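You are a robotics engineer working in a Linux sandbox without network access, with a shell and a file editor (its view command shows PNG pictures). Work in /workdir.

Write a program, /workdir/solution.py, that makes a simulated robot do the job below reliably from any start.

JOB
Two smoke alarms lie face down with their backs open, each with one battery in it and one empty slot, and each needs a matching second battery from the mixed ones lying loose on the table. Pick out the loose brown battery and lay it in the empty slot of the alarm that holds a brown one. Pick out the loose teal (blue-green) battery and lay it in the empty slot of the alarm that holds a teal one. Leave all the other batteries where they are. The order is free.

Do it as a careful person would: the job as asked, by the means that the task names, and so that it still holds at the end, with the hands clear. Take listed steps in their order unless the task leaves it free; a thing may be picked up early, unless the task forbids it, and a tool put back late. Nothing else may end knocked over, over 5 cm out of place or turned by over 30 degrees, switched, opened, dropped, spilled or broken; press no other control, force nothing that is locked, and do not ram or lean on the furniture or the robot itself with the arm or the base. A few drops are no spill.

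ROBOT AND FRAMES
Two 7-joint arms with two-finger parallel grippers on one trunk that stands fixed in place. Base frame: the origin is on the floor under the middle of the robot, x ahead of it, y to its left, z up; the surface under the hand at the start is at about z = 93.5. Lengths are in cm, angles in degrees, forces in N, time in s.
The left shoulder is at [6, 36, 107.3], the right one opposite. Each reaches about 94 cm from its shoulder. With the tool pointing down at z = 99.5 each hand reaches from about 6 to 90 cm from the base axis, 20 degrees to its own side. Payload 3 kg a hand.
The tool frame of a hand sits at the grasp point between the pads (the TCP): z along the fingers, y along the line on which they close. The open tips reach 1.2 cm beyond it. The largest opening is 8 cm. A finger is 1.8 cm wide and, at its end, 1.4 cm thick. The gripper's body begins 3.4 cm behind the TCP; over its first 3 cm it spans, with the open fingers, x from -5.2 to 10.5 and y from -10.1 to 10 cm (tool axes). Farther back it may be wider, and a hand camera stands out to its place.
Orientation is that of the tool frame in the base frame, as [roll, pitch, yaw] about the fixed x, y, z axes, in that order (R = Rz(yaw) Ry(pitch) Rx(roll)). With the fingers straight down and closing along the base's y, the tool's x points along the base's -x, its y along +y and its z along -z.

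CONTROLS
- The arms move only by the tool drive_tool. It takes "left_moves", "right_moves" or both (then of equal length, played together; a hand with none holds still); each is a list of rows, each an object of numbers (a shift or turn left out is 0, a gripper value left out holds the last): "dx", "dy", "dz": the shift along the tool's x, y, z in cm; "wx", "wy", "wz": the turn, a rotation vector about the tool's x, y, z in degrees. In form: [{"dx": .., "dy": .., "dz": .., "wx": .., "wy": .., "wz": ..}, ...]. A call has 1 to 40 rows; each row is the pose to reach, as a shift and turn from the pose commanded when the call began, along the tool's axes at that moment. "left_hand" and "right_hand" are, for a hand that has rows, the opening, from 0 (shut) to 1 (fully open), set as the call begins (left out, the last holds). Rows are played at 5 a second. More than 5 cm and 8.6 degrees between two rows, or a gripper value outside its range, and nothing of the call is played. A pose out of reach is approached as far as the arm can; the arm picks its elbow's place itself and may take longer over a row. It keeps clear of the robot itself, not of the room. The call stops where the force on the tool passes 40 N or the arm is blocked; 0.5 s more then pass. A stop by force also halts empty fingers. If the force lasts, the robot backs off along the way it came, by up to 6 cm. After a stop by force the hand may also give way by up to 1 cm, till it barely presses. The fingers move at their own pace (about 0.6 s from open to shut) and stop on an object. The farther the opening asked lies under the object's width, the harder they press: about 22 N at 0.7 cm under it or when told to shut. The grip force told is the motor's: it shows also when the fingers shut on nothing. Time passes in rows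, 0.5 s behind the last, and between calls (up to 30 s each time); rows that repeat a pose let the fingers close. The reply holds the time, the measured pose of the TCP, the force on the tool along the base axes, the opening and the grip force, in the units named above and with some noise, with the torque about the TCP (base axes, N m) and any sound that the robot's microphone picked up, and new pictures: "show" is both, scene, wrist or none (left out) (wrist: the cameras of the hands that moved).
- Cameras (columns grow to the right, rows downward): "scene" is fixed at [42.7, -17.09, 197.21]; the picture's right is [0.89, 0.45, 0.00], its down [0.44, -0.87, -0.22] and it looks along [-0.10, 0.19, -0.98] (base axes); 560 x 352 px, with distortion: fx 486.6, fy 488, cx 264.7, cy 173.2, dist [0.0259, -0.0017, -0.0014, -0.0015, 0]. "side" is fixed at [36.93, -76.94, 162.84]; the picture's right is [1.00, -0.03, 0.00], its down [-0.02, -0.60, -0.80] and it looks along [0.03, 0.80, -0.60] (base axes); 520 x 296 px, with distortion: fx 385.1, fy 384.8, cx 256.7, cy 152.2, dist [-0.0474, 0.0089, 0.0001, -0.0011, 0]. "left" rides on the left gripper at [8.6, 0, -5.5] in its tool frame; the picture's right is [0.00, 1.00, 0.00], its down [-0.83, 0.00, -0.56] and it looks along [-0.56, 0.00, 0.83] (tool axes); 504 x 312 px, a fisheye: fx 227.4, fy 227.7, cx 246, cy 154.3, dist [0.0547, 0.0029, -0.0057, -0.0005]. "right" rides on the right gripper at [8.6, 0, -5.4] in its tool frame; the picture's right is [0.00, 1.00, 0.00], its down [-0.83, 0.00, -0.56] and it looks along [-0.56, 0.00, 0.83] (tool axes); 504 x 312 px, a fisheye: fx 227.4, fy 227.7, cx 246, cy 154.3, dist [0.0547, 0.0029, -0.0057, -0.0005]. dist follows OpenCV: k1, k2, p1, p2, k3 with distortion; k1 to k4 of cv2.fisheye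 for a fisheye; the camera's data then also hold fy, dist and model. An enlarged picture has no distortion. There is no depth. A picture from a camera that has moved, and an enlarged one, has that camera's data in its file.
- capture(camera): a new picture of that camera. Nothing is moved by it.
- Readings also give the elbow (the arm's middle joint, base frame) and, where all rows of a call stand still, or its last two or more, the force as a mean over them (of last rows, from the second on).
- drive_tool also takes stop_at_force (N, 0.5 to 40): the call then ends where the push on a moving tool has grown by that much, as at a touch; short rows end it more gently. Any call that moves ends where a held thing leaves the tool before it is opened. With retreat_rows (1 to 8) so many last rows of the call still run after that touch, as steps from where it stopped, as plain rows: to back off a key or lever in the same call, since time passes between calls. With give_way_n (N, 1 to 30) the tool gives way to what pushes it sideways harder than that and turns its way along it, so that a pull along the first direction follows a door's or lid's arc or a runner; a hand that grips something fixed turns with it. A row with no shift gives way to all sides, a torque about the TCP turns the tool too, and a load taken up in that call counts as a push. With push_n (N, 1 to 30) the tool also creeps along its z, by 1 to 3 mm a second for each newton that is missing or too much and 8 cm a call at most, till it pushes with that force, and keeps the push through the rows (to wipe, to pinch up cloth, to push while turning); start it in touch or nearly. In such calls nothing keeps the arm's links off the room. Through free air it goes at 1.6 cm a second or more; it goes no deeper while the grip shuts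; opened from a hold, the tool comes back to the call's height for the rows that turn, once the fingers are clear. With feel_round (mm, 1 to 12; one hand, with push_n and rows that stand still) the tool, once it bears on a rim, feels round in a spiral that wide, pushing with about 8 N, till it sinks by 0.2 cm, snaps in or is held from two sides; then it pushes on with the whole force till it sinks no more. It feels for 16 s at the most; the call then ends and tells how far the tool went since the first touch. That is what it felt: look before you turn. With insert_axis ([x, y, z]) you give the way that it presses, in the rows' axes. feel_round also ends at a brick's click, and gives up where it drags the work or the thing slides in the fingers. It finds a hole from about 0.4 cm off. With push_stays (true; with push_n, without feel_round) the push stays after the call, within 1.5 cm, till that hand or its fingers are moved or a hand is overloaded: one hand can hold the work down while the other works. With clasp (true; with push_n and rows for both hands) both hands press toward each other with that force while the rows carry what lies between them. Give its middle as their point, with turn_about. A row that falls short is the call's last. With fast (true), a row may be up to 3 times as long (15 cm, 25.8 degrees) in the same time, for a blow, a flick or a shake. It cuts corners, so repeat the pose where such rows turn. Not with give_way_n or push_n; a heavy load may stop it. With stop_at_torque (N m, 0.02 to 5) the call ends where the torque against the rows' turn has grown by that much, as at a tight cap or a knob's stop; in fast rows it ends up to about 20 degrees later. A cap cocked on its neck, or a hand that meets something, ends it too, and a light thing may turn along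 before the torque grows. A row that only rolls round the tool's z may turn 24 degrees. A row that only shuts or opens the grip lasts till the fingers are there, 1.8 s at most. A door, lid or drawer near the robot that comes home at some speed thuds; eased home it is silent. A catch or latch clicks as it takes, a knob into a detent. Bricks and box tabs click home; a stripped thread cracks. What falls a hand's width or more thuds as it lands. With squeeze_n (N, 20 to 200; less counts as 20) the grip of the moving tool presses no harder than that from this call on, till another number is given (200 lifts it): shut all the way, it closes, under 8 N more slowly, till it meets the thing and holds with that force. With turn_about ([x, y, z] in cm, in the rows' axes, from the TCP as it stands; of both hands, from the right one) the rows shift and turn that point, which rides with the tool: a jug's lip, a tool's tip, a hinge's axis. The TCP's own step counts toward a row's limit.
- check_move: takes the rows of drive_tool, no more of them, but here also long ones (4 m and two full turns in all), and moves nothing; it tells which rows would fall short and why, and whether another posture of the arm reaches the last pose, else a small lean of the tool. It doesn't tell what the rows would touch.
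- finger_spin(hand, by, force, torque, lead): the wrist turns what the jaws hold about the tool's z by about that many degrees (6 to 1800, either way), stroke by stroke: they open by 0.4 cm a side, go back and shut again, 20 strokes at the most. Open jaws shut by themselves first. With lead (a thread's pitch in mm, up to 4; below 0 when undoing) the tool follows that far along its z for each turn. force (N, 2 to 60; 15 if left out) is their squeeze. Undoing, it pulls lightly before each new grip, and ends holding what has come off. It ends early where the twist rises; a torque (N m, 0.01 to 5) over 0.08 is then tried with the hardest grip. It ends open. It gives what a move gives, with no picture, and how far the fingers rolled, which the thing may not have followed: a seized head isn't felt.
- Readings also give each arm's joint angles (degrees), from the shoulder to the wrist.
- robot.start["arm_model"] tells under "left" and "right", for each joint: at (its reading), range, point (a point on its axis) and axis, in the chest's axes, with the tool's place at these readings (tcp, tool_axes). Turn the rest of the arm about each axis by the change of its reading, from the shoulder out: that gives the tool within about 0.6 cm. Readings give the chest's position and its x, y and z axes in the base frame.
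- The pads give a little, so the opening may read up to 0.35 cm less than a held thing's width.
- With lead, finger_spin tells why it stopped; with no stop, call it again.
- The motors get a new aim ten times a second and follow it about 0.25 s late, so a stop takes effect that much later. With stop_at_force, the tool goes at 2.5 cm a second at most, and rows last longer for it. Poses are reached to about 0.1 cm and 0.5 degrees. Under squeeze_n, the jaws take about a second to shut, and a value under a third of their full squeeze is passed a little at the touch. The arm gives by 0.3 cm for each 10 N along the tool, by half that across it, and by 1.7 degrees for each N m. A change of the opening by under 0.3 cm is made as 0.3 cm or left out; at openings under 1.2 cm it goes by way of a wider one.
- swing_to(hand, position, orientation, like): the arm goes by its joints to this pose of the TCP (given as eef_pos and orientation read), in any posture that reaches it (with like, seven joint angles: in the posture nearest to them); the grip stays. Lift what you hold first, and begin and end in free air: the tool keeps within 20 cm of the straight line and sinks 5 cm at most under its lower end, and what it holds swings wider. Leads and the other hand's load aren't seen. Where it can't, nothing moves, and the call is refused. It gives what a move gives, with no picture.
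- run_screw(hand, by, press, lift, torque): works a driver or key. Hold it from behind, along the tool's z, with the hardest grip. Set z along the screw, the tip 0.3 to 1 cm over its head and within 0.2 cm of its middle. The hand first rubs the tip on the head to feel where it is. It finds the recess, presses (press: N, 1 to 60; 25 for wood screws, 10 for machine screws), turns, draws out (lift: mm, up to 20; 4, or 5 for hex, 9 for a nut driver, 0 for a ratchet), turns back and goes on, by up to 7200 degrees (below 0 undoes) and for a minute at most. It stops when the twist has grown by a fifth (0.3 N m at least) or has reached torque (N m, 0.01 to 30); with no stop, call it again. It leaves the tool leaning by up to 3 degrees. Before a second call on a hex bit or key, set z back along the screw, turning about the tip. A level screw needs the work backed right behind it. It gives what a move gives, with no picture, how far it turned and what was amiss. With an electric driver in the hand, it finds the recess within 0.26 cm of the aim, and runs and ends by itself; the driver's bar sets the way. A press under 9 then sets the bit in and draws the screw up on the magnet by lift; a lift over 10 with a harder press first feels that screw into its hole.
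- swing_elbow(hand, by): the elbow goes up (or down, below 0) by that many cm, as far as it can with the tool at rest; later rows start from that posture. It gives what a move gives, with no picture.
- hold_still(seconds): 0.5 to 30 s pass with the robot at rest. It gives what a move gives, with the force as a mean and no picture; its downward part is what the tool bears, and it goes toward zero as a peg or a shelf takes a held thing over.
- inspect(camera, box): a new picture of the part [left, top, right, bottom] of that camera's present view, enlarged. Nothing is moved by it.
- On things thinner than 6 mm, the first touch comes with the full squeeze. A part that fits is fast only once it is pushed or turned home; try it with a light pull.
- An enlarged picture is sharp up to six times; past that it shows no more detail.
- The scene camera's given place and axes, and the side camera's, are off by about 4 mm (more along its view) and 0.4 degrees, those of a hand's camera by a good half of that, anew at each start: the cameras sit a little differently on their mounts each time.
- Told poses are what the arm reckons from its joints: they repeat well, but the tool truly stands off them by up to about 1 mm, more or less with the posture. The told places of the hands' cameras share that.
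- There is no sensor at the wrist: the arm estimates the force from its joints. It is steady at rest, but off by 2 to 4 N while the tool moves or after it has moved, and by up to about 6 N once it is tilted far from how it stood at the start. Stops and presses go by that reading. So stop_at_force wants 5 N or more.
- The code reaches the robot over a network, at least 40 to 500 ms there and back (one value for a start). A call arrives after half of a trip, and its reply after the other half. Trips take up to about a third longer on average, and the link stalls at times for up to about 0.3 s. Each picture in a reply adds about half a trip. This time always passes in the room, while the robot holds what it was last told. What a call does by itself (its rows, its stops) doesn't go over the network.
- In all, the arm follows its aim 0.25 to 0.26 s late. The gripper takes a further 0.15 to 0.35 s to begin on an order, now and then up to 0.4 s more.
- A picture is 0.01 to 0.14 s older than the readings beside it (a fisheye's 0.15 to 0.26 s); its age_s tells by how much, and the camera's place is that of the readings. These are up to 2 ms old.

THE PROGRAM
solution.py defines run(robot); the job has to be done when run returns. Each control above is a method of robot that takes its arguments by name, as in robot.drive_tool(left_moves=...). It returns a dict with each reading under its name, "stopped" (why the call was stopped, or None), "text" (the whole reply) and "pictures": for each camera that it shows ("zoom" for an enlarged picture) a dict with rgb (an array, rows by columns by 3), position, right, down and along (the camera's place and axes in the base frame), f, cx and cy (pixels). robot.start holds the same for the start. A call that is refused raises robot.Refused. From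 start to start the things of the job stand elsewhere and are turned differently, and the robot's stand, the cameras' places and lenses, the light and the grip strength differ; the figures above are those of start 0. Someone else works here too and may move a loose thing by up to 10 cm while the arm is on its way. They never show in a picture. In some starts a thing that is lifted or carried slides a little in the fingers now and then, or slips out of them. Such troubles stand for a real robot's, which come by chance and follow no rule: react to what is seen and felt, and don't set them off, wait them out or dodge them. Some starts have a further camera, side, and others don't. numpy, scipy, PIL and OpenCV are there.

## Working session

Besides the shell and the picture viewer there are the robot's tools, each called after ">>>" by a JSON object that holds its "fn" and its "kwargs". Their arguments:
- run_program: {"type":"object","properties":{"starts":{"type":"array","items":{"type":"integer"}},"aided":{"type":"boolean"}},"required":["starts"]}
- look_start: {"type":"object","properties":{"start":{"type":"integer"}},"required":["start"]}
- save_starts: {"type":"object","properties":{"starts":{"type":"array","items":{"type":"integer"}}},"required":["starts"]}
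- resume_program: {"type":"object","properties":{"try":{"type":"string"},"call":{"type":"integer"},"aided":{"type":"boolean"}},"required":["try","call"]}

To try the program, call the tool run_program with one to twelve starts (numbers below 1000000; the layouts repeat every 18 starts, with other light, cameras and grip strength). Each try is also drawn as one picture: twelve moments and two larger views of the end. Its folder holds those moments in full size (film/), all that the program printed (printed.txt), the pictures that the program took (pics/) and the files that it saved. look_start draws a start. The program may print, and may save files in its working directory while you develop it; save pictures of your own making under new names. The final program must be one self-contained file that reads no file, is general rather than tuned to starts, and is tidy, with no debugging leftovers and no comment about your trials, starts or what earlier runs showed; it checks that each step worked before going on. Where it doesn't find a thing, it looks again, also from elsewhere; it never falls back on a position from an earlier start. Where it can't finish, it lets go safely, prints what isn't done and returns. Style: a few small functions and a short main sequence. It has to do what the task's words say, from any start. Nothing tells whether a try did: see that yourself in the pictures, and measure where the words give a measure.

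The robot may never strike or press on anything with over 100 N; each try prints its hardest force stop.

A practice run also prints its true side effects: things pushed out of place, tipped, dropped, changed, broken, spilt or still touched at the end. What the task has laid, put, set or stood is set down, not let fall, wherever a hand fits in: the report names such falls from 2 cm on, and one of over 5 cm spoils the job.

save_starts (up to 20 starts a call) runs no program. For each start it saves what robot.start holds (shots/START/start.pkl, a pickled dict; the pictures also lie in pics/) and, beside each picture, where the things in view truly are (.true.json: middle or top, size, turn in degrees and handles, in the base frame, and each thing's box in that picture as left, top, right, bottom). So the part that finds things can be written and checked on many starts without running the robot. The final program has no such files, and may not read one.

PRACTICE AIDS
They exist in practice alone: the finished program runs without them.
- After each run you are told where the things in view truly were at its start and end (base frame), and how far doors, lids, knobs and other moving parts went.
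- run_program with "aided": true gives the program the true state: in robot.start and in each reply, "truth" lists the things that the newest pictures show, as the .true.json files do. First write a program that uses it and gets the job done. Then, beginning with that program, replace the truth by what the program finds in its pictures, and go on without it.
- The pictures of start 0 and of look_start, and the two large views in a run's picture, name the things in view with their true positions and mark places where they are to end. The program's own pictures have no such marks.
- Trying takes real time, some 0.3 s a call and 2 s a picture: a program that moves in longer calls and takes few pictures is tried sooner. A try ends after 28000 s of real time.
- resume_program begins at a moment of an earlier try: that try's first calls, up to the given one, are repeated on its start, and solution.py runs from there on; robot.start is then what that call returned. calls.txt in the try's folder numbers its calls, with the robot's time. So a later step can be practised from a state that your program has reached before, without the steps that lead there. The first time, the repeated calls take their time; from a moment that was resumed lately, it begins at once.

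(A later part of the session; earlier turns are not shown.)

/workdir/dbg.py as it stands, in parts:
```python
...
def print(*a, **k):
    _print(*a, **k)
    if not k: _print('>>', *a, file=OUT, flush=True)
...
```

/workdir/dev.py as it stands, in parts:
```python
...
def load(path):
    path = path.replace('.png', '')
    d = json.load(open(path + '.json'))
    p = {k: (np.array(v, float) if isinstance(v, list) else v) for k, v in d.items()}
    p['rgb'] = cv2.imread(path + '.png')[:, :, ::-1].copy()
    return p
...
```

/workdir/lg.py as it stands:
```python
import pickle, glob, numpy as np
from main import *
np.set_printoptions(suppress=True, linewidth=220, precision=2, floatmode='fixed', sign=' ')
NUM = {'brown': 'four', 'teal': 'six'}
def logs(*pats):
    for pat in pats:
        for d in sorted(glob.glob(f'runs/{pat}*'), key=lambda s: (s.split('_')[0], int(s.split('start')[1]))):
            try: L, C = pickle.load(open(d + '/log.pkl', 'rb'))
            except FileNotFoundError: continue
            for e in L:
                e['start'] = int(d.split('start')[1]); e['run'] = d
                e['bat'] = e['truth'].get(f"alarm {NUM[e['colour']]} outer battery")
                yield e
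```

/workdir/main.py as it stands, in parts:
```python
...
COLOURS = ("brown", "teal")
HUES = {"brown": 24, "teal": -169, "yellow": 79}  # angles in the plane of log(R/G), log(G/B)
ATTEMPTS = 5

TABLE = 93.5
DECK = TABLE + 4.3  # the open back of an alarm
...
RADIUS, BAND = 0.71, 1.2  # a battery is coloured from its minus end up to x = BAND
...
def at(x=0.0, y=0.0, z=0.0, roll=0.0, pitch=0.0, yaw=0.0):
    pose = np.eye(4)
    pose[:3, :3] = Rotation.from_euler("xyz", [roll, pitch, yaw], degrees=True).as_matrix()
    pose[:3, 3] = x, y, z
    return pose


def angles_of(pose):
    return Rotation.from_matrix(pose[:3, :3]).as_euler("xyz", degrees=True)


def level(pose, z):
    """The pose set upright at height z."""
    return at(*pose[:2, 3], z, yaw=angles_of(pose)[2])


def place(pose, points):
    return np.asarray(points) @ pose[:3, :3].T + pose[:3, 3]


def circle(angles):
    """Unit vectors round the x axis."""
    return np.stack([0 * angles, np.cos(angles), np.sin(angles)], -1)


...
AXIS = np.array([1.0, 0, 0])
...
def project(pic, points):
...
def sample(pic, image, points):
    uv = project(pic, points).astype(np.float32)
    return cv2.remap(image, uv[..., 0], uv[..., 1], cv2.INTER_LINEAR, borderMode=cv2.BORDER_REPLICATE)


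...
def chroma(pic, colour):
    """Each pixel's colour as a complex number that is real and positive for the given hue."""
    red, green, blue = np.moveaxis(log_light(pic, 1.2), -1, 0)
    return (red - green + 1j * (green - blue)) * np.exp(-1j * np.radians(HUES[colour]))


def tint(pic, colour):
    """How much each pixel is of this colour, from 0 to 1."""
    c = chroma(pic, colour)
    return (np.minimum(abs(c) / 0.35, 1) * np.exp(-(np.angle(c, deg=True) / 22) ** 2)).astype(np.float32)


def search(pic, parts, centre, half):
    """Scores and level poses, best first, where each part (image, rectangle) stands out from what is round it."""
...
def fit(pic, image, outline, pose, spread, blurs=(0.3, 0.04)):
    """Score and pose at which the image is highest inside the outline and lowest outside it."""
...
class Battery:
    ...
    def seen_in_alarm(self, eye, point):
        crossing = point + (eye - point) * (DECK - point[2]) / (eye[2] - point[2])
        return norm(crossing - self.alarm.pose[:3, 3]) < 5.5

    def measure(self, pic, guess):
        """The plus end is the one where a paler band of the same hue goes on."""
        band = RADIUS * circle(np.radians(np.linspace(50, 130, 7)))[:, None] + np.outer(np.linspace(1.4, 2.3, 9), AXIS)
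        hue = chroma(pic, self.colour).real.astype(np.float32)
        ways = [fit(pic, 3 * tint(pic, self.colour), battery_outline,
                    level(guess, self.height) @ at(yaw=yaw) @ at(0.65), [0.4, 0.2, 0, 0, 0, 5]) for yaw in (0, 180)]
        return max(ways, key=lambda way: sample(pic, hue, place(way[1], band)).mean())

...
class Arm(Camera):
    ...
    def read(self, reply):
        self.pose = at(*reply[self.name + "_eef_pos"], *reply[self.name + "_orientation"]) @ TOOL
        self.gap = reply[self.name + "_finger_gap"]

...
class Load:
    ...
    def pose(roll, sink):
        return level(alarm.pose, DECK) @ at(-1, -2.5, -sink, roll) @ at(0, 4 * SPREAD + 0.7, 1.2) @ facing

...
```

View /workdir/v/fallen.png

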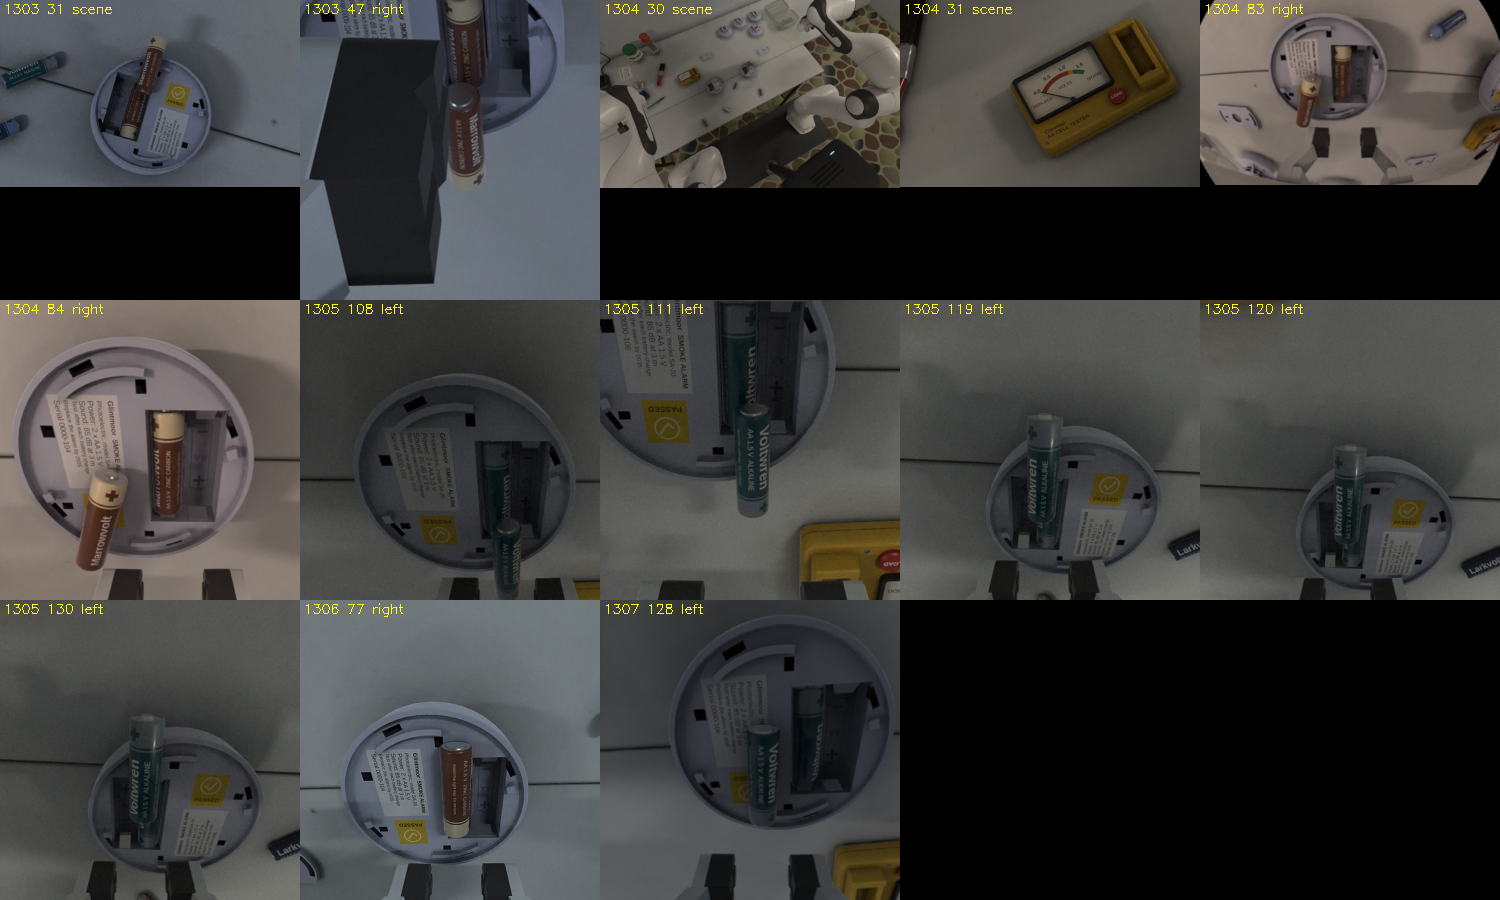

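```bash
cd /workdir && cat > t28.py <<'E'
from lg import *
import main, sys
from multiprocessing import Pool
cv2.setNumThreads(1)
E=[]
for e in logs('012','014','015','016','017'):
    b=e['bat']
    if b and 'sight' in e['stack'] and ('pick' in e['stack'] or 'survey' in e['stack'] or b['centre'][2]>98.3 and 'approach' not in e['stack']) and e['pic'].get('model')!='fisheye' and 'dist' not in e['pic'] and (b['centre'][2]<94.4 or b['centre'][2]>98.3):
        uv=project(e['pic'],np.array(b['centre'],float)); h,w=e['pic']['rgb'].shape[:2]
        if abs(uv[0]/w-.5)<.2 and abs(uv[1]/h-.5)<.2: E.append(e)
band = RADIUS * circle(np.radians(np.linspace(50, 130, 7)))[:, None] + np.outer(np.linspace(1.4, 2.3, 9), AXIS)
body = band - 2.5*AXIS
def job(e):
    b=e['bat']; pic=e['pic']; z=b['centre'][2]
    true=at(*b['centre'],yaw=b['yaw'])
    guess=true@at(-0.65)
    if z<95:
        c=search(pic,[(tint(pic,e['colour']),(0,0,3.7,1.4))],[*b['centre'][:2],TABLE+1],4)
        if not c: return None
        guess=c[0][1]
    hue=chroma(pic,e['colour']).real.astype(np.float32)
    ways=[fit(pic,3*tint(pic,e['colour']),battery_outline,level(guess,TABLE+RADIUS if z<95 else DECK+.85)@at(yaw=y)@at(.65),[.4,.2,0,0,0,5]) for y in (0,180)]
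    ways.sort(key=lambda w:-np.cos(np.radians(angles_of(w[1])[2]-b['yaw'])))
    return e['start'],e['colour'],e['cam'],z,[sample(pic,hue,place(w[1],band)).ravel() for w in ways],sample(pic,hue,place(ways[0][1],body)).mean(),[w[0] for w in ways]
if __name__=='__main__':
    print(len(E))
    with Pool(2) as P: R=[r for r in P.map(job,E) if r]
    pickle.dump(R,open('pol.pkl','wb'))
    for c in COLOURS:
        for cam in (0,1):
            X=np.array([[r[4][0].mean(),r[4][1].mean(),r[5]] for r in R if r[1]==c and (r[2]=='scene')==cam and r[3]<95])
            print(c,cam,len(X),np.percentile(X,[0,10,50,90,100],axis=0).T)
    for r in R:
        if r[3]>95: print(r[:4],'%.2f %.2f %.2f'%(r[4][0].mean(),r[4][1].mean(),r[5]),np.array(r[6]))
E
time python3 t28.py
```

```text
208
brown 0 42 [[ 0.14  0.14  0.15  0.17  0.17]
 [-0.02 -0.01 -0.00  0.01  0.09]
 [ 0.23  0.26  0.33  0.37  0.38]]
brown 1 39 [[ 0.13  0.14  0.15  0.16  0.17]
 [-0.02 -0.02 -0.01  0.00  0.10]
 [ 0.23  0.27  0.31  0.36  0.37]]
teal 0 42 [[ 0.07  0.08  0.10  0.11  0.13]
 [-0.01 -0.00  0.01  0.02  0.03]
 [ 0.21  0.28  0.32  0.39  0.41]]
teal 1 42 [[ 0.08  0.10  0.11  0.12  0.14]
 [-0.00  0.01  0.02  0.02  0.03]
 [ 0.26  0.29  0.34  0.42  0.45]]
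(1304, 'brown', 'scene', 98.6) 0.15 -0.01 0.33 [ 0.47  0.53]
(1304, 'brown', 'scene', 98.6) 0.15 -0.01 0.33 [ 0.48  0.54]
(1304, 'brown', 'scene', 98.6) 0.15 -0.01 0.32 [ 0.46  0.53]
(1304, 'brown', 'scene', 98.6) 0.15 -0.01 0.32 [ 0.47  0.51]
(1304, 'brown', 'scene', 98.6) 0.15 -0.01 0.33 [ 0.48  0.53]
(1304, 'brown', 'scene', 98.6) 0.15 -0.01 0.33 [ 0.47  0.54]
(1304, 'brown', 'scene', 98.6) 0.15 -0.01 0.33 [ 0.47  0.53]
(1305, 'teal', 'scene', 98.7) 0.14 0.30 0.34 [ 0.48  0.45]
(1305, 'teal', 'scene', 98.7) 0.17 0.30 0.35 [ 0.42  0.48]
(1305, 'teal', 'left', 98.7) 0.33 0.13 0.34 [ 0.44  0.38]
(1305, 'teal', 'left', 98.7) 0.21 0.19 0.37 [ 0.44  0.48]
(1305, 'teal', 'scene', 98.7) 0.17 0.30 0.35 [ 0.43  0.49]
(1305, 'teal', 'scene', 98.7) 0.17 0.31 0.35 [ 0.42  0.45]
(1303, 'brown', 'scene', 98.8) 0.15 0.24 0.33 [ 0.62  0.56]
(1303, 'brown', 'right', 98.8) 0.13 0.08 0.28 [ 0.39  0.34]
(1303, 'brown', 'scene', 98.8) 0.15 0.23 0.33 [ 0.59  0.56]
(1303, 'brown', 'right', 98.8) 0.13 0.07 0.26 [ 0.37  0.36]
(1303, 'brown', 'scene', 98.8) 0.15 0.23 0.33 [ 0.61  0.57]
(1303, 'brown', 'right', 98.8) 0.13 0.07 0.25 [ 0.36  0.31]
(1303, 'brown', 'scene', 98.8) 0.15 0.23 0.33 [ 0.61  0.57]
(1303, 'brown', 'right', 98.8) 0.13 0.07 0.27 [ 0.37  0.32]
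(1303, 'teal', 'scene', 98.6) 0.11 0.02 0.42 [ 0.52  0.47]
(1303, 'teal', 'left', 98.6) 0.12 0.01 0.40 [ 0.49  0.37]
(1303, 'teal', 'left', 98.6) 0.11 0.02 0.34 [ 0.46  0.32]
(1304, 'brown', 'right', 98.6) 0.19 0.01 0.34 [ 0.41  0.65]
(1304, 'brown', 'right', 98.6) 0.19 0.01 0.34 [ 0.43  0.64]
(1304, 'brown', 'right', 98.6) 0.19 0.01 0.34 [ 0.45  0.63]
(1304, 'brown', 'right', 98.6) 0.19 0.01 0.35 [ 0.45  0.65]
(1305, 'teal', 'left', 98.8) 0.08 0.07 0.30 [ 0.45  0.33]
(1305, 'teal', 'left', 98.8) 0.11 0.15 0.31 [ 0.56  0.48]
(1305, 'teal', 'left', 98.8) 0.10 0.20 0.26 [ 0.60  0.48]
(1305, 'teal', 'left', 98.8) 0.09 0.20 0.33 [ 0.57  0.33]
(1305, 'teal', 'left', 98.8) 0.09 0.20 0.32 [ 0.52  0.34]
(1305, 'teal', 'left', 98.8) 0.09 0.19 0.31 [ 0.53  0.40]
(1305, 'teal', 'left', 98.8) 0.09 0.19 0.34 [ 0.49  0.36]
(1305, 'teal', 'left', 98.8) 0.08 0.03 0.15 [ 0.25  0.24]
(1305, 'teal', 'left', 98.8) 0.09 0.13 0.34 [ 0.55  0.51]
(1306, 'brown', 'scene', 98.4) 0.09 -0.05 0.32 [ 0.53  0.47]
(1306, 'brown', 'right', 98.4) 0.15 -0.05 0.41 [ 0.59  0.76]
(1306, 'brown', 'right', 98.4) 0.12 -0.04 0.42 [ 0.65  0.61]
(1307, 'teal', 'scene', 98.5) 0.10 0.03 0.31 [ 0.52  0.46]
(1307, 'teal', 'left', 98.5) 0.10 0.01 0.25 [ 0.68  0.67]
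(1307, 'teal', 'left', 98.5) 0.07 0.02 0.26 [ 0.55  0.60]
real	0m24.628s
user	0m44.344s
sys	0m1.459s
```

```bash
cd /workdir && python3 - <<'E'
import pickle, numpy as np
np.set_printoptions(suppress=True, precision=3, linewidth=200)
R=pickle.load(open('pol.pkl','rb'))
for name,cue in dict(mean=lambda h:h.mean(),l1=lambda h:-abs(h-.125).mean(),l1b=lambda h:-abs(h-.11).mean(),l1c=lambda h:-abs(h-.14).mean(),inr=lambda h:((h>.06)&(h<.2)).mean()*.1).items():
    m=np.array([cue(r[4][0])-cue(r[4][1]) for r in R]); t=np.array([r[3]<95 for r in R])
    print(name,'table',np.sort(m[t])[:6],np.median(m[t]).round(3),'fallen',np.sort(m[~t])[:8])
m=np.array([-abs(r[4][0]-.125).mean()+abs(r[4][1]-.125).mean() for r in R])
for i in np.argsort(m)[:8]: print(R[i][:4],m[i].round(3))
E
```

```text
mean table [0.056 0.061 0.062 0.063 0.065 0.066] 0.108 fallen [-0.162 -0.141 -0.133 -0.126 -0.109 -0.104 -0.1   -0.099]
l1 table [0.011 0.025 0.032 0.032 0.033 0.034] 0.068 fallen [-0.097  0.004  0.015  0.031  0.039  0.04   0.04   0.042]
l1b table [-0.015 -0.004  0.026  0.026  0.026  0.027] 0.057 fallen [-0.117  0.004  0.024  0.025  0.025  0.026  0.027  0.027]
l1c table [0.033 0.038 0.038 0.039 0.04  0.04 ] 0.078 fallen [-0.077  0.005  0.006  0.025  0.026  0.027  0.033  0.035]
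inr table [-0.005  0.024  0.038  0.041  0.044  0.052] 0.084 fallen [-0.008  0.016  0.019  0.024  0.025  0.029  0.029  0.029]
(1305, 'teal', 'left', 98.7) -0.097
(1305, 'teal', 'left', 98.8) 0.004
(1200, 'brown', 'scene', 94.2) 0.011
(1305, 'teal', 'left', 98.8) 0.015
(1200, 'brown', 'left', 94.2) 0.025
(1305, 'teal', 'left', 98.8) 0.031
(1302, 'teal', 'right', 94.2) 0.032
(1302, 'teal', 'right', 94.2) 0.032
```

```bash
cd /workdir && python3 - <<'E'
import pickle, numpy as np
np.set_printoptions(suppress=True, precision=3, linewidth=200)
R=pickle.load(open('pol.pkl','rb'))
for T in (.17,.18,.2,.22,.25):
    cue=lambda h:(h*(h<T)).mean()
    m=np.array([cue(r[4][0])-cue(r[4][1]) for r in R]); t=np.array([r[3]<95 for r in R])
    print(T,'table',np.sort(m[t])[:6],np.median(m[t]).round(3),'fallen',np.sort(m[~t])[:8])
for T in (.15,.16,.18):
  for k in (1,2):
    cue=lambda h:np.minimum(h,T-k*(h-T)).mean()
    m=np.array([cue(r[4][0])-cue(r[4][1]) for r in R]); t=np.array([r[3]<95 for r in R])
    print(T,k,'table',np.sort(m[t])[:6],np.median(m[t]).round(3),'fallen',np.sort(m[~t])[:8])
E
```

```text
0.17 table [0.02  0.034 0.034 0.035 0.036 0.037] 0.076 fallen [-0.034  0.002  0.013  0.016  0.018  0.02   0.02   0.02 ]
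0.18 table [0.023 0.037 0.04  0.04  0.04  0.041] 0.08 fallen [-0.034  0.005  0.015  0.015  0.016  0.018  0.019  0.022]
0.2 table [0.038 0.046 0.046 0.047 0.049 0.049] 0.085 fallen [-0.024  0.004  0.009  0.011  0.015  0.016  0.017  0.023]
0.22 table [0.049 0.05  0.05  0.052 0.052 0.052] 0.085 fallen [-0.004 -0.003  0.006  0.007  0.012  0.012  0.013  0.017]
0.25 table [0.052 0.053 0.053 0.053 0.054 0.054] 0.088 fallen [-0.014 -0.011 -0.01  -0.009 -0.001  0.004  0.011  0.016]
0.15 1 table [0.039 0.042 0.042 0.043 0.044 0.044] 0.082 fallen [-0.063  0.     0.006  0.016  0.017  0.018  0.025  0.038]
0.15 2 table [0.02  0.02  0.022 0.023 0.025 0.026] 0.072 fallen [-0.195  0.007  0.02   0.031  0.047  0.056  0.057  0.057]
0.16 1 table [0.043 0.046 0.046 0.046 0.048 0.048] 0.081 fallen [-0.05  -0.005  0.006  0.008  0.008  0.009  0.017  0.04 ]
0.16 2 table [0.026 0.026 0.028 0.03  0.031 0.031] 0.076 fallen [-0.175  0.007  0.012  0.034  0.047  0.061  0.064  0.064]
0.18 1 table [0.051 0.051 0.052 0.052 0.053 0.054] 0.087 fallen [-0.022 -0.014 -0.009 -0.008 -0.007  0.002  0.006  0.044]
0.18 2 table [0.036 0.038 0.04  0.04  0.04  0.041] 0.081 fallen [-0.133 -0.002  0.008  0.04   0.04   0.04   0.041  0.047]
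```

```bash
cd /workdir && python3 - <<'E'
s = open('main.py').read()
def rep(a, b):
    global s
    assert s.count(a) == 1, (s.count(a), a)
    s = s.replace(a, b)
rep("return max(ways, key=lambda way: sample(pic, hue, place(way[1], band)).mean())",
    "return min(ways, key=lambda way: abs(sample(pic, hue, place(way[1], band)) - PALE).mean())")
rep('''ATTEMPTS = 5
''', '''PALE = 0.15  # strength of the hue on a battery's plus end; its body has about twice as much
ATTEMPTS = 5
''')
rep('''        crossing = point + (eye - point) * (DECK - point[2]) / (eye[2] - point[2])
        return norm(crossing - self.alarm.pose[:3, 3]) < 5.5''', '''        crossing = point + (eye - point) * (DECK + 1 - point[2]) / (eye[2] - point[2])
        return norm(crossing[:2] - self.alarm.pose[:2, 3]) < 5.5''')
open('main.py', 'w').write(s)
E
cat main.py dbg.py inj3.py > solution.py
```

```text
(no output)
```

>>> {"fn": "run_program", "kwargs": {"starts": [1303,1305,1310,1311], "aided": true}}

```text
start 1303: the program ran to its end; ended at 227 s after 169 calls; force stops 0; side effects: none; picture: runs/018_start1303/film.png
truly, at the start (base frame, cm): alarm four outer battery middle [36.8, -31.3, 94.2], turned -23.0 degrees; alarm four outer battery slot top [50.1, -17.1, 96.3], turned -90.0 degrees; alarm six outer battery middle [51.5, -9.1, 94.2], turned -51.0 degrees; alarm six outer battery slot top [50.1, 7.9, 96.3], turned -90.0 degrees; number four smoke alarm middle [50.0, -20.0, 95.8], turned -90.0 degrees; alarm four inner battery middle [49.9, -18.7, 97.0], turned -180.0 degrees; alarm six inner battery middle [49.9, 6.3, 97.0], turned -180.0 degrees; number six smoke alarm middle [50.0, 5.0, 95.8], turned -90.0 degrees; alarm back plate middle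 [60.0, -38.0, 93.8], turned -90.0 degrees; load button middle [62.4, 15.4, 95.8], slid to -0.0 (shut 0.0, open 0.2); new battery middle [33.0, -20.0, 94.2], turned -20.0 degrees; battery tester middle [65.0, 17.0, 95.4], turned -86.0 degrees; spent battery middle [45.0, -7.5, 94.2], turned -50.0 degrees; alarm back plate middle [75.0, 0.0, 93.8], turned -90.0 degrees; rechargeable battery middle [33.0, 5.0, 94.2], turned 30.0 degrees; number five smoke alarm middle [77.0, -41.6, 96.0], turned -78.0 degrees
truly, at the end (base frame, cm): alarm four outer battery middle [50.3, -16.9, 97.0], turned -2.0 degrees; alarm four outer battery slot top [50.3, -16.9, 96.3], turned -92.0 degrees; alarm six outer battery middle [50.3, 7.6, 97.0], turned -1.0 degrees; alarm six outer battery slot top [50.3, 7.7, 96.3], turned -91.0 degrees; pen middle [58.0, 42.0, 94.0], turned -78.0 degrees; test record pad middle [59.0, 60.0, 93.8], turned -87.0 degrees; alarm back plate middle [60.0, -38.0, 93.8], turned -90.0 degrees; empty battery carton middle [65.5, 48.5, 95.0], turned -76.0 degrees; new battery box front clip middle [68.1, -66.0, 97.9], turned to -0.0 degrees (shut 0.0, open 95.0); number four smoke alarm middle [50.1, -19.8, 95.8], turned -92.0 degrees; new battery middle [33.0, -20.0, 94.2], turned -20.0 degrees; alarm four inner battery middle [50.0, -18.4, 97.0], turned 178.0 degrees; alarm four inner battery slot spring middle [52.8, -18.5, 96.9], slid to 0.2 (shut 0.0, open 0.4); rubber stamp middle [70.0, 65.5, 97.4], turned -98.0 degrees; ink pad middle [59.4, 76.5, 94.0], turned -88.0 degrees; new battery middle [72.5, -59.9, 94.5], turned 3.0 degrees
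truly, parts that move: load button slides from 0 (shut) to 2 (open) mm: -0 at the start, -0 to -0 on the way, -0 at the end; new battery box left clip turns from 0 (shut) to 95 (open) degrees: -0 at the start, -0 to -0 on the way, -0 at the end; new battery box front clip turns from 0 (shut) to 95 (open) degrees: -0 at the start, -0 to -0 on the way, -0 at the end; alarm four outer battery slot spring slides from 0 (shut) to 4 (open) mm: -0 at the start, -0 to 2.2 on the way, 2.2 at the end; alarm four inner battery slot spring slides from 0 (shut) to 4 (open) mm: 2 at the start, 2 to 2.2 on the way, 2 at the end; alarm six outer battery slot spring slides from 0 (shut) to 4 (open) mm: -0 at the start, -0 to 2.2 on the way, 2.1 at the end; alarm six inner battery slot spring slides from 0 (shut) to 4 (open) mm: 2.1 at the start, 2.1 to 2.2 on the way, 2.1 at the end
Setback: the battery slipped out of the fingers
The brown battery is in its slot.
Setback: dropped
The teal battery is in its slot.

start 1305: the program ran to its end; ended at 197 s after 148 calls; force stops 0; side effects: none; picture: runs/018_start1305/film.png
truly, at the start (base frame, cm): alarm four outer battery middle [30.3, 2.5, 94.2], turned 11.0 degrees; alarm four outer battery slot top [50.1, -7.1, 96.3], turned -90.0 degrees; alarm six outer battery middle [40.2, 23.6, 94.2], turned -149.0 degrees; alarm six outer battery slot top [50.1, 17.9, 96.3], turned -90.0 degrees; alarm four inner battery middle [49.9, -8.7, 97.0], turned -180.0 degrees; number four smoke alarm middle [50.0, -10.0, 95.8], turned -90.0 degrees; spent battery middle [45.0, 2.5, 94.2], turned -50.0 degrees; alarm six outer battery slot spring middle [47.5, 17.9, 96.9], slid to -0.0 (shut 0.0, open 0.4);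 alarm six inner battery middle [49.9, 16.3, 97.0], turned -180.0 degrees; number six smoke alarm middle [50.0, 15.0, 95.8], turned -90.0 degrees; new battery middle [33.0, -10.0, 94.2], turned -20.0 degrees; load button middle [62.4, 25.4, 95.8], slid to -0.0 (shut 0.0, open 0.2); rechargeable battery middle [33.0, 15.0, 94.2], turned 30.0 degrees; alarm back plate middle [60.0, -28.0, 93.8], turned -90.0 degrees; battery tester middle [65.0, 27.0, 95.4], turned -86.0 degrees; alarm back plate middle [75.0, 10.0, 93.8], turned -90.0 degrees
truly, at the end (base frame, cm): alarm four outer battery middle [50.2, -6.9, 97.0], turned 0.0 degrees; alarm four outer battery slot top [50.2, -7.0, 96.3], turned -90.0 degrees; alarm six outer battery middle [50.0, 18.1, 97.0], turned 6.0 degrees; alarm six outer battery slot top [50.0, 18.1, 96.3], turned -84.0 degrees; pen middle [58.0, 52.0, 94.0], turned -78.0 degrees; empty battery carton middle [65.5, 58.5, 95.0], turned -76.0 degrees; test record pad middle [59.0, 70.0, 93.8], turned -87.0 degrees; alarm back plate middle [60.0, -28.0, 93.8], turned -90.0 degrees; new battery box lid middle [73.7, -55.7, 98.7], turned -87.0 degrees; alarm six outer battery slot spring middle [47.1, 17.8, 96.9], slid to 0.21 (shut 0.0, open 0.4); new battery middle [72.1, -51.4, 94.5], turned 3.0 degrees; load button middle [62.4, 25.4, 95.8], slid to -0.0 (shut 0.0, open 0.2); new battery middle [72.1, -52.9, 94.5], turned -177.0 degrees; new battery middle [72.2, -54.3, 94.5], turned 3.0 degrees; new battery middle [72.5, -49.9, 94.5], turned 3.0 degrees; alarm six inner battery middle [49.9, 16.5, 97.0], turned -174.0 degrees
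truly, parts that move: alarm six outer battery slot spring slides from 0 (shut) to 4 (open) mm: -0 at the start, -0 to 2.1 on the way, 2.1 at the end; load button slides from 0 (shut) to 2 (open) mm: -0 at the start, -0 to -0 on the way, -0 at the end; new battery box front clip turns from 0 (shut) to 95 (open) degrees: -0 at the start, -0 to -0 on the way, -0 at the end; new battery box left clip turns from 0 (shut) to 95 (open) degrees: -0 at the start, -0 to -0 on the way, -0 at the end; alarm four outer battery slot spring slides from 0 (shut) to 4 (open) mm: -0 at the start, -0 to 2.2 on the way, 2.2 at the end; alarm four inner battery slot spring slides from 0 (shut) to 4 (open) mm: 2 at the start, 2 to 2.2 on the way, 2 at the end; alarm six inner battery slot spring slides from 0 (shut) to 4 (open) mm: 2.1 at the start, 2.1 to 2.2 on the way, 2.1 at the end
Setback: the battery slipped out of the fingers
The brown battery is in its slot.
Setback: the battery slipped out of the fingers
The teal battery is in its slot.

start 1310: the program ran to its end; ended at 183 s after 121 calls; force stops 0; side effects: none; picture: runs/018_start1310/film.png
truly, at the start (base frame, cm): alarm four outer battery middle [40.3, -27.3, 94.2], turned -174.0 degrees; alarm four outer battery slot top [55.1, -12.1, 96.3], turned -90.0 degrees; alarm six outer battery middle [59.4, -4.8, 94.2], turned -117.0 degrees; alarm six outer battery slot top [55.1, 12.9, 96.3], turned -90.0 degrees; load button middle [67.4, 20.4, 95.8], slid to -0.0 (shut 0.0, open 0.2); battery tester middle [70.0, 22.0, 95.4], turned -86.0 degrees; alarm six inner battery middle [54.9, 11.3, 97.0], turned -180.0 degrees; alarm six outer battery slot spring middle [52.5, 12.9, 96.9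], slid to -0.0 (shut 0.0, open 0.4); number six smoke alarm middle [55.0, 10.0, 95.8], turned -90.0 degrees; alarm four inner battery middle [54.9, -13.7, 97.0], turned -180.0 degrees; number four smoke alarm middle [55.0, -15.0, 95.8], turned -90.0 degrees; alarm four outer battery slot spring middle [52.5, -12.1, 96.9], slid to -0.0 (shut 0.0, open 0.4); alarm back plate middle [65.0, -33.0, 93.8], turned -90.0 degrees; paint brush middle [81.0, 38.0, 94.3], turned -28.0 degrees; alarm back plate middle [80.0, 5.0, 93.8], turned -90.0 degrees; pen middle [63.0, 47.0, 94.0], turned -78.0 degrees
truly, at the end (base frame, cm): alarm four outer battery middle [55.2, -12.0, 97.0], turned 1.0 degrees; alarm four outer battery slot top [55.2, -12.1, 96.3], turned -90.0 degrees; alarm six outer battery middle [55.4, 13.0, 97.0], turned -2.0 degrees; alarm six outer battery slot top [55.4, 13.0, 96.3], turned -92.0 degrees; pen middle [63.0, 47.0, 94.0], turned -78.0 degrees; test record pad middle [64.0, 65.0, 93.8], turned -87.0 degrees; empty battery carton middle [70.5, 53.5, 95.0], turned -76.0 degrees; alarm back plate middle [65.0, -33.0, 93.8], turned -90.0 degrees; new battery box front clip middle [73.1, -61.0, 97.9], turned to -0.0 degrees (shut 0.0, open 95.0); new battery middle [38.0, -15.0, 94.2], turned -20.0 degrees
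truly, parts that move: load button slides from 0 (shut) to 2 (open) mm: -0 at the start, -0 to -0 on the way, -0 at the end; alarm six outer battery slot spring slides from 0 (shut) to 4 (open) mm: -0 at the start, -0 to 2.2 on the way, 2.1 at the end; alarm four outer battery slot spring slides from 0 (shut) to 4 (open) mm: -0 at the start, -0 to 2.2 on the way, 2.2 at the end; new battery box left clip turns from 0 (shut) to 95 (open) degrees: -0 at the start, -0 to -0 on the way, -0 at the end; new battery box front clip turns from 0 (shut) to 95 (open) degrees: -0 at the start, -0 to -0 on the way, -0 at the end; alarm four inner battery slot spring slides from 0 (shut) to 4 (open) mm: 2 at the start, 2 to 2.2 on the way, 2 at the end; alarm six inner battery slot spring slides from 0 (shut) to 4 (open) mm: 2.1 at the start, 2.1 to 2.2 on the way, 2.1 at the end; tester cradle spring slides from 0 (shut) to 4 (open) mm: -0 at the start, -0 to -0 on the way, -0 at the end
Setback: dropped
The brown battery is in its slot.
Setback: the battery slipped out of the fingers
The teal battery is in its slot.

start 1311: the program ran to its end; ended at 258 s after 165 calls; force stops 1, the hardest at 40 N; side effects: none; picture: runs/018_start1311/film.png
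truly, at the start (base frame, cm): alarm four outer battery middle [27.8, -21.5, 94.2], turned 107.0 degrees; alarm four outer battery slot top [45.1, -12.1, 96.3], turned -90.0 degrees; alarm six outer battery middle [39.3, 23.9, 94.2], turned -44.0 degrees; alarm six outer battery slot top [45.1, 12.9, 96.3], turned -90.0 degrees; load button middle [57.4, 20.4, 95.8], slid to -0.0 (shut 0.0, open 0.2); battery tester middle [60.0, 22.0, 95.4], turned -86.0 degrees; alarm six inner battery middle [44.9, 11.3, 97.0], turned -180.0 degrees; alarm six outer battery slot spring middle [42.5, 12.9, 96.9], slid to -0.0 (shut 0.0, open 0.4); number six smoke alarm middle [45.0, 10.0, 95.8], turned -90.0 degrees; alarm four inner battery middle [44.9, -13.7, 97.0], turned -180.0 degrees; alarm back plate middle [70.0, 5.0, 93.8], turned -90.0 degrees; number four smoke alarm middle [45.0, -15.0, 95.8], turned -90.0 degrees; alarm back plate middle [55.0, -33.0, 93.8], turned -90.0 degrees; number five smoke alarm middle [72.0, -36.6, 96.0], turned -78.0 degrees; paint brush middle [71.0, 38.0, 94.3], turned -28.0 degrees; alarm four outer battery slot spring middle [42.5, -12.1, 96.9], slid to -0.0 (shut 0.0, open 0.4)
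truly, at the end (base frame, cm): alarm four outer battery middle [46.2, -12.3, 97.0], turned -3.0 degrees; alarm four outer battery slot top [46.2, -12.2, 96.3], turned -93.0 degrees; alarm six outer battery middle [45.4, 12.8, 97.0], turned -2.0 degrees; alarm six outer battery slot top [45.4, 12.9, 96.3], turned -92.0 degrees; pen middle [53.0, 47.0, 94.0], turned -78.0 degrees; empty battery carton middle [60.5, 53.5, 95.0], turned -76.0 degrees; test record pad middle [54.0, 65.0, 93.8], turned -87.0 degrees; alarm back plate middle [55.0, -33.0, 93.8], turned -90.0 degrees; new battery box lid middle [68.7, -60.8, 98.7], turned -87.0 degrees; new battery middle [67.1, -56.4, 94.5], turned 3.0 degrees; new battery middle [67.5, -54.9, 94.5], turned 3.0 degrees; new battery middle [67.1, -57.9, 94.5], turned -177.0 degrees; new battery middle [67.2, -59.4, 94.5], turned 3.0 degrees; rechargeable battery middle [69.0, 51.0, 94.2], turned -11.0 degrees; new battery middle [67.3, -62.3, 94.5], turned 3.0 degrees; new battery box middle [68.7, -60.8, 96.1], turned -87.0 degrees
truly, parts that move: load button slides from 0 (shut) to 2 (open) mm: -0 at the start, -0 to -0 on the way, -0 at the end; alarm six outer battery slot spring slides from 0 (shut) to 4 (open) mm: -0 at the start, -0 to 2.2 on the way, 2.1 at the end; alarm four outer battery slot spring slides from 0 (shut) to 4 (open) mm: -0 at the start, -0 to 2.2 on the way, 2.2 at the end; alarm one test button slides from 0 (shut) to 1 (open) mm: -0 at the start, -0 to -0 on the way, -0 at the end; new battery box front clip turns from 0 (shut) to 95 (open) degrees: -0 at the start, -0 to -0 on the way, -0 at the end; new battery box left clip turns from 0 (shut) to 95 (open) degrees: -0 at the start, -0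 to -0 on the way, -0 at the end; alarm four inner battery slot spring slides from 0 (shut) to 4 (open) mm: 2 at the start, 2 to 2.2 on the way, 2 at the end; alarm six inner battery slot spring slides from 0 (shut) to 4 (open) mm: 2.1 at the start, 2.1 to 2.2 on the way, 2.1 at the end
Setback: the battery slipped out of the fingers
Setback: the brown battery did not go all the way down
The brown battery is in its slot.
Setback: the battery slipped out of the fingers
The teal battery is in its slot.
```

```bash
cd /workdir && cp main.py main_v3.py && cat main.py dbg.py > solution.py
```

```text
(no output)
```

>>> {"fn": "run_program", "kwargs": {"starts": [2016,2017,2018,2019,2020,2021,2022,2023,2024,2025,2026,2027]}}

```text
start 2016: the program ran to its end; ended at 131 s after 92 calls; force stops 0; side effects: none; picture: runs/019_start2016/film.png
truly, at the start (base frame, cm): alarm four outer battery middle [27.7, -3.9, 94.2], turned -51.0 degrees; alarm four outer battery slot top [50.1, -12.1, 96.3], turned -90.0 degrees; alarm six outer battery middle [34.6, -4.4, 94.2], turned -83.0 degrees; alarm six outer battery slot top [50.1, 12.9, 96.3], turned -90.0 degrees; load button middle [62.4, 20.4, 95.8], slid to -0.0 (shut 0.0, open 0.2); battery tester middle [65.0, 22.0, 95.4], turned -86.0 degrees; alarm six inner battery middle [49.9, 11.3, 97.0], turned -180.0 degrees; alarm six outer battery slot spring middle [47.5, 12.9, 96.9], slid to -0.0 (shut 0.0, open 0.4); alarm four inner battery middle [49.9, -13.7, 97.0], turned -180.0 degrees; number six smoke alarm middle [50.0, 10.0, 95.8], turned -90.0 degrees; number four smoke alarm middle [50.0, -15.0, 95.8], turned -90.0 degrees; alarm four outer battery slot spring middle [47.5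, -12.1, 96.9], slid to -0.0 (shut 0.0, open 0.4); paint brush middle [76.0, 38.0, 94.3], turned -28.0 degrees; pen middle [58.0, 47.0, 94.0], turned -78.0 degrees; alarm back plate middle [60.0, -33.0, 93.8], turned -90.0 degrees; spent battery middle [45.0, -2.5, 94.2], turned -50.0 degrees
truly, at the end (base frame, cm): alarm four outer battery middle [50.3, -12.1, 97.0], turned -1.0 degrees; alarm four outer battery slot top [50.3, -12.1, 96.3], turned -91.0 degrees; alarm six outer battery middle [50.3, 12.9, 97.0], turned -1.0 degrees; alarm six outer battery slot top [50.3, 12.9, 96.3], turned -91.0 degrees; pen middle [58.0, 47.0, 94.0], turned -78.0 degrees; test record pad middle [59.0, 65.0, 93.8], turned -87.0 degrees; empty battery carton middle [65.5, 53.5, 95.0], turned -76.0 degrees; alarm back plate middle [60.0, -33.0, 93.8], turned -90.0 degrees; new battery box lid middle [73.7, -60.8, 98.7], turned -87.0 degrees; new battery middle [72.1, -56.4, 94.5], turned 3.0 degrees; new battery middle [72.5, -54.9, 94.5], turned 3.0 degrees; new battery middle [72.1, -57.9, 94.5], turned -177.0 degrees; new battery middle [72.2, -59.4, 94.5], turned 3.0 degrees; rechargeable battery middle [74.0, 51.0, 94.2], turned -11.0 degrees; new battery middle [72.3, -62.3, 94.5], turned 3.0 degrees; new battery box middle [73.7, -60.8, 96.1], turned -87.0 degrees
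truly, parts that move: load button slides from 0 (shut) to 2 (open) mm: -0 at the start, -0 to -0 on the way, -0 at the end; alarm six outer battery slot spring slides from 0 (shut) to 4 (open) mm: -0 at the start, -0 to 2.2 on the way, 2.1 at the end; alarm four outer battery slot spring slides from 0 (shut) to 4 (open) mm: -0 at the start, -0 to 2.2 on the way, 2.2 at the end; new battery box front clip turns from 0 (shut) to 95 (open) degrees: -0 at the start, -0 to -0 on the way, -0 at the end; new battery box left clip turns from 0 (shut) to 95 (open) degrees: -0 at the start, -0 to -0 on the way, -0 at the end; alarm four inner battery slot spring slides from 0 (shut) to 4 (open) mm: 2 at the start, 2 to 2.2 on the way, 2 at the end; alarm six inner battery slot spring slides from 0 (shut) to 4 (open) mm: 2.1 at the start, 2.1 to 2.2 on the way, 2.1 at the end
The brown battery is in its slot.
The teal battery is in its slot.

start 2017: the program ran to its end; ended at 117 s after 89 calls; force stops 0; side effects: none; picture: runs/019_start2017/film.png
truly, at the start (base frame, cm): alarm four outer battery middle [39.6, 10.6, 94.2], turned 48.0 degrees; alarm four outer battery slot top [50.1, -12.1, 96.3], turned -90.0 degrees; alarm six outer battery middle [52.3, 19.7, 94.2], turned 2.0 degrees; alarm six outer battery slot top [50.1, 12.9, 96.3], turned -90.0 degrees; load button middle [62.4, 20.4, 95.8], slid to -0.0 (shut 0.0, open 0.2); alarm four inner battery middle [49.9, -13.7, 97.0], turned -180.0 degrees; alarm six outer battery slot spring middle [47.5, 12.9, 96.9], slid to -0.0 (shut 0.0, open 0.4); alarm six inner battery middle [49.9, 11.3, 97.0], turned -180.0 degrees; number four smoke alarm middle [50.0, -15.0, 95.8], turned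 -90.0 degrees; battery tester middle [65.0, 22.0, 95.4], turned -86.0 degrees; alarm four outer battery slot spring middle [47.5, -12.1, 96.9], slid to -0.0 (shut 0.0, open 0.4); number six smoke alarm middle [50.0, 10.0, 95.8], turned -90.0 degrees; pen middle [58.0, 47.0, 94.0], turned -78.0 degrees; spent battery middle [45.0, -2.5, 94.2], turned -50.0 degrees; alarm back plate middle [75.0, 5.0, 93.8], turned -90.0 degrees; alarm back plate middle [60.0, -33.0, 93.8], turned -90.0 degrees
truly, at the end (base frame, cm): alarm four outer battery middle [50.4, -12.2, 97.0], turned -1.0 degrees; alarm four outer battery slot top [50.4, -12.1, 96.3], turned -91.0 degrees; alarm six outer battery middle [50.3, 12.9, 97.0], turned 0.0 degrees; alarm six outer battery slot top [50.3, 12.9, 96.3], turned -90.0 degrees; pen middle [58.0, 47.0, 94.0], turned -78.0 degrees; empty battery carton middle [65.5, 53.5, 95.0], turned -76.0 degrees; alarm back plate middle [60.0, -33.0, 93.8], turned -90.0 degrees; new battery box lid middle [73.7, -60.8, 98.7], turned -87.0 degrees; new battery middle [72.1, -56.4, 94.5], turned 3.0 degrees; new battery middle [72.5, -54.9, 94.5], turned 3.0 degrees; new battery middle [72.1, -57.9, 94.5], turned -177.0 degrees; rechargeable battery middle [74.0, 51.0, 94.2], turned -11.0 degrees; new battery box middle [73.7, -60.8, 96.1], turned -87.0 degrees; number four smoke alarm middle [50.2, -15.0, 95.8], turned -91.0 degrees; new battery middle [72.4, -65.2, 94.5], turned 3.0 degrees
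truly, parts that move: load button slides from 0 (shut) to 2 (open) mm: -0 at the start, -0 to -0 on the way, -0 at the end; alarm six outer battery slot spring slides from 0 (shut) to 4 (open) mm: -0 at the start, -0 to 2.2 on the way, 2.1 at the end; alarm four outer battery slot spring slides from 0 (shut) to 4 (open) mm: -0 at the start, -0 to 2.2 on the way, 2.2 at the end; new battery box front clip turns from 0 (shut) to 95 (open) degrees: -0 at the start, -0 to -0 on the way, -0 at the end; new battery box left clip turns from 0 (shut) to 95 (open) degrees: -0 at the start, -0 to -0 on the way, -0 at the end; tester needle turns from 0 (shut) to 92 (open) degrees: 0 at the start, 0 to 0 on the way, 0 at the end; alarm six test button slides from 0 (shut) to 1 (open) mm: -0 at the start, -0 to -0 on the way, -0 at the end; alarm four inner battery slot spring slides from 0 (shut) to 4 (open) mm: 2 at the start, 2 to 2.2 on the way, 2 at the end
The brown battery is in its slot.
The teal battery is in its slot.

start 2018: the program ran to its end; ended at 175 s after 106 calls; force stops 0; side effects: none; picture: runs/019_start2018/film.png
truly, at the start (base frame, cm): alarm four outer battery middle [40.2, -34.6, 94.2], turned -96.0 degrees; alarm four outer battery slot top [55.1, -17.1, 96.3], turned -90.0 degrees; alarm six outer battery middle [35.7, -7.5, 94.2], turned -56.0 degrees; alarm six outer battery slot top [55.1, 7.9, 96.3], turned -90.0 degrees; number four smoke alarm middle [55.0, -20.0, 95.8], turned -90.0 degrees; alarm four inner battery middle [54.9, -18.7, 97.0], turned -180.0 degrees; alarm back plate middle [65.0, -38.0, 93.8], turned -90.0 degrees; alarm six inner battery middle [54.9, 6.3, 97.0], turned -180.0 degrees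; number six smoke alarm middle [55.0, 5.0, 95.8], turned -90.0 degrees; new battery middle [38.0, -20.0, 94.2], turned -20.0 degrees; spent battery middle [50.0, -7.5, 94.2], turned -50.0 degrees; load button middle [67.4, 15.4, 95.8], slid to -0.0 (shut 0.0, open 0.2); rechargeable battery middle [38.0, 5.0, 94.2], turned 30.0 degrees; number five smoke alarm middle [82.0, -41.5, 96.0], turned -78.0 degrees; battery tester middle [70.0, 17.0, 95.4], turned -86.0 degrees; new battery box front clip middle [73.1, -66.0, 97.9], turned to -0.0 degrees (shut 0.0, open 95.0)
truly, at the end (base frame, cm): alarm four outer battery middle [55.4, -17.2, 97.0], turned -2.0 degrees; alarm four outer battery slot top [55.4, -17.1, 96.3], turned -92.0 degrees; alarm six outer battery middle [55.1, 7.9, 97.0], turned 1.0 degrees; alarm six outer battery slot top [55.1, 8.0, 96.3], turned -89.0 degrees; pen middle [63.0, 42.0, 94.0], turned -78.0 degrees; test record pad middle [64.0, 60.0, 93.8], turned -87.0 degrees; alarm back plate middle [65.0, -38.0, 93.8], turned -90.0 degrees; empty battery carton middle [70.5, 48.5, 95.0], turned -76.0 degrees; new battery middle [38.0, -20.0, 94.2], turned -20.0 degrees; number four smoke alarm middle [55.1, -20.0, 95.8], turned -92.0 degrees; alarm four inner battery middle [55.0, -18.7, 97.0], turned 178.0 degrees; alarm four inner battery slot spring middle [57.9, -18.8, 96.9], slid to 0.2 (shut 0.0, open 0.4)
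truly, parts that move: load button slides from 0 (shut) to 2 (open) mm: -0 at the start, -0 to -0 on the way, -0 at the end; new battery box front clip turns from 0 (shut) to 95 (open) degrees: -0 at the start, -0 to -0 on the way, -0 at the end; alarm four outer battery slot spring slides from 0 (shut) to 4 (open) mm: -0 at the start, -0 to 2.2 on the way, 2.2 at the end; alarm four inner battery slot spring slides from 0 (shut) to 4 (open) mm: 2 at the start, 2 to 2.2 on the way, 2 at the end; alarm six outer battery slot spring slides from 0 (shut) to 4 (open) mm: -0 at the start, -0 to 2.2 on the way, 2.1 at the end; new battery box left clip turns from 0 (shut) to 95 (open) degrees: -0 at the start, -0 to -0 on the way, -0 at the end; alarm four test button slides from 0 (shut) to 1 (open) mm: -0 at the start, -0 to -0 on the way, -0 at the end; alarm six test button slides from 0 (shut) to 1 (open) mm: -0 at the start, -0 to -0 on the way, -0 at the end
The brown battery is in its slot.
Setback: the teal slot shows as raised
The teal battery is in its slot.

start 2019: the program ran to its end; ended at 121 s after 91 calls; force stops 0; side effects: none; picture: runs/019_start2019/film.png
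truly, at the start (base frame, cm): alarm four outer battery middle [54.7, -19.6, 94.2], turned 156.0 degrees; alarm four outer battery slot top [45.1, -17.1, 96.3], turned -90.0 degrees; alarm six outer battery middle [37.3, -0.7, 94.2], turned 85.0 degrees; alarm six outer battery slot top [45.1, 7.9, 96.3], turned -90.0 degrees; load button middle [57.4, 15.4, 95.8], slid to -0.0 (shut 0.0, open 0.2); battery tester middle [60.0, 17.0, 95.4], turned -86.0 degrees; aerosol cap middle [90.0, 30.0, 108.6], turned -75.0 degrees; alarm six inner battery middle [44.9, 6.3, 97.0], turned -180.0 degrees; paint brush middle [71.0, 33.0, 94.3], turned -28.0 degrees; alarm six outer battery slot spring middle [42.5, 7.9, 96.9], slid to -0.0 (shut 0.0, open 0.4); number six smoke alarm middle [45.0, 5.0, 95.8], turned -90.0 degrees; alarm back plate middle [70.0, 0.0, 93.8], turned -90.0 degrees; alarm four inner battery middle [44.9, -18.7, 97.0], turned -180.0 degrees; number four smoke alarm middle [45.0, -20.0, 95.8], turned -90.0 degrees; alarm back plate middle [55.0, -38.0, 93.8], turned -90.0 degrees; alarm four outer battery slot spring middle [42.5, -17.1, 96.9], slid to -0.0 (shut 0.0, open 0.4)
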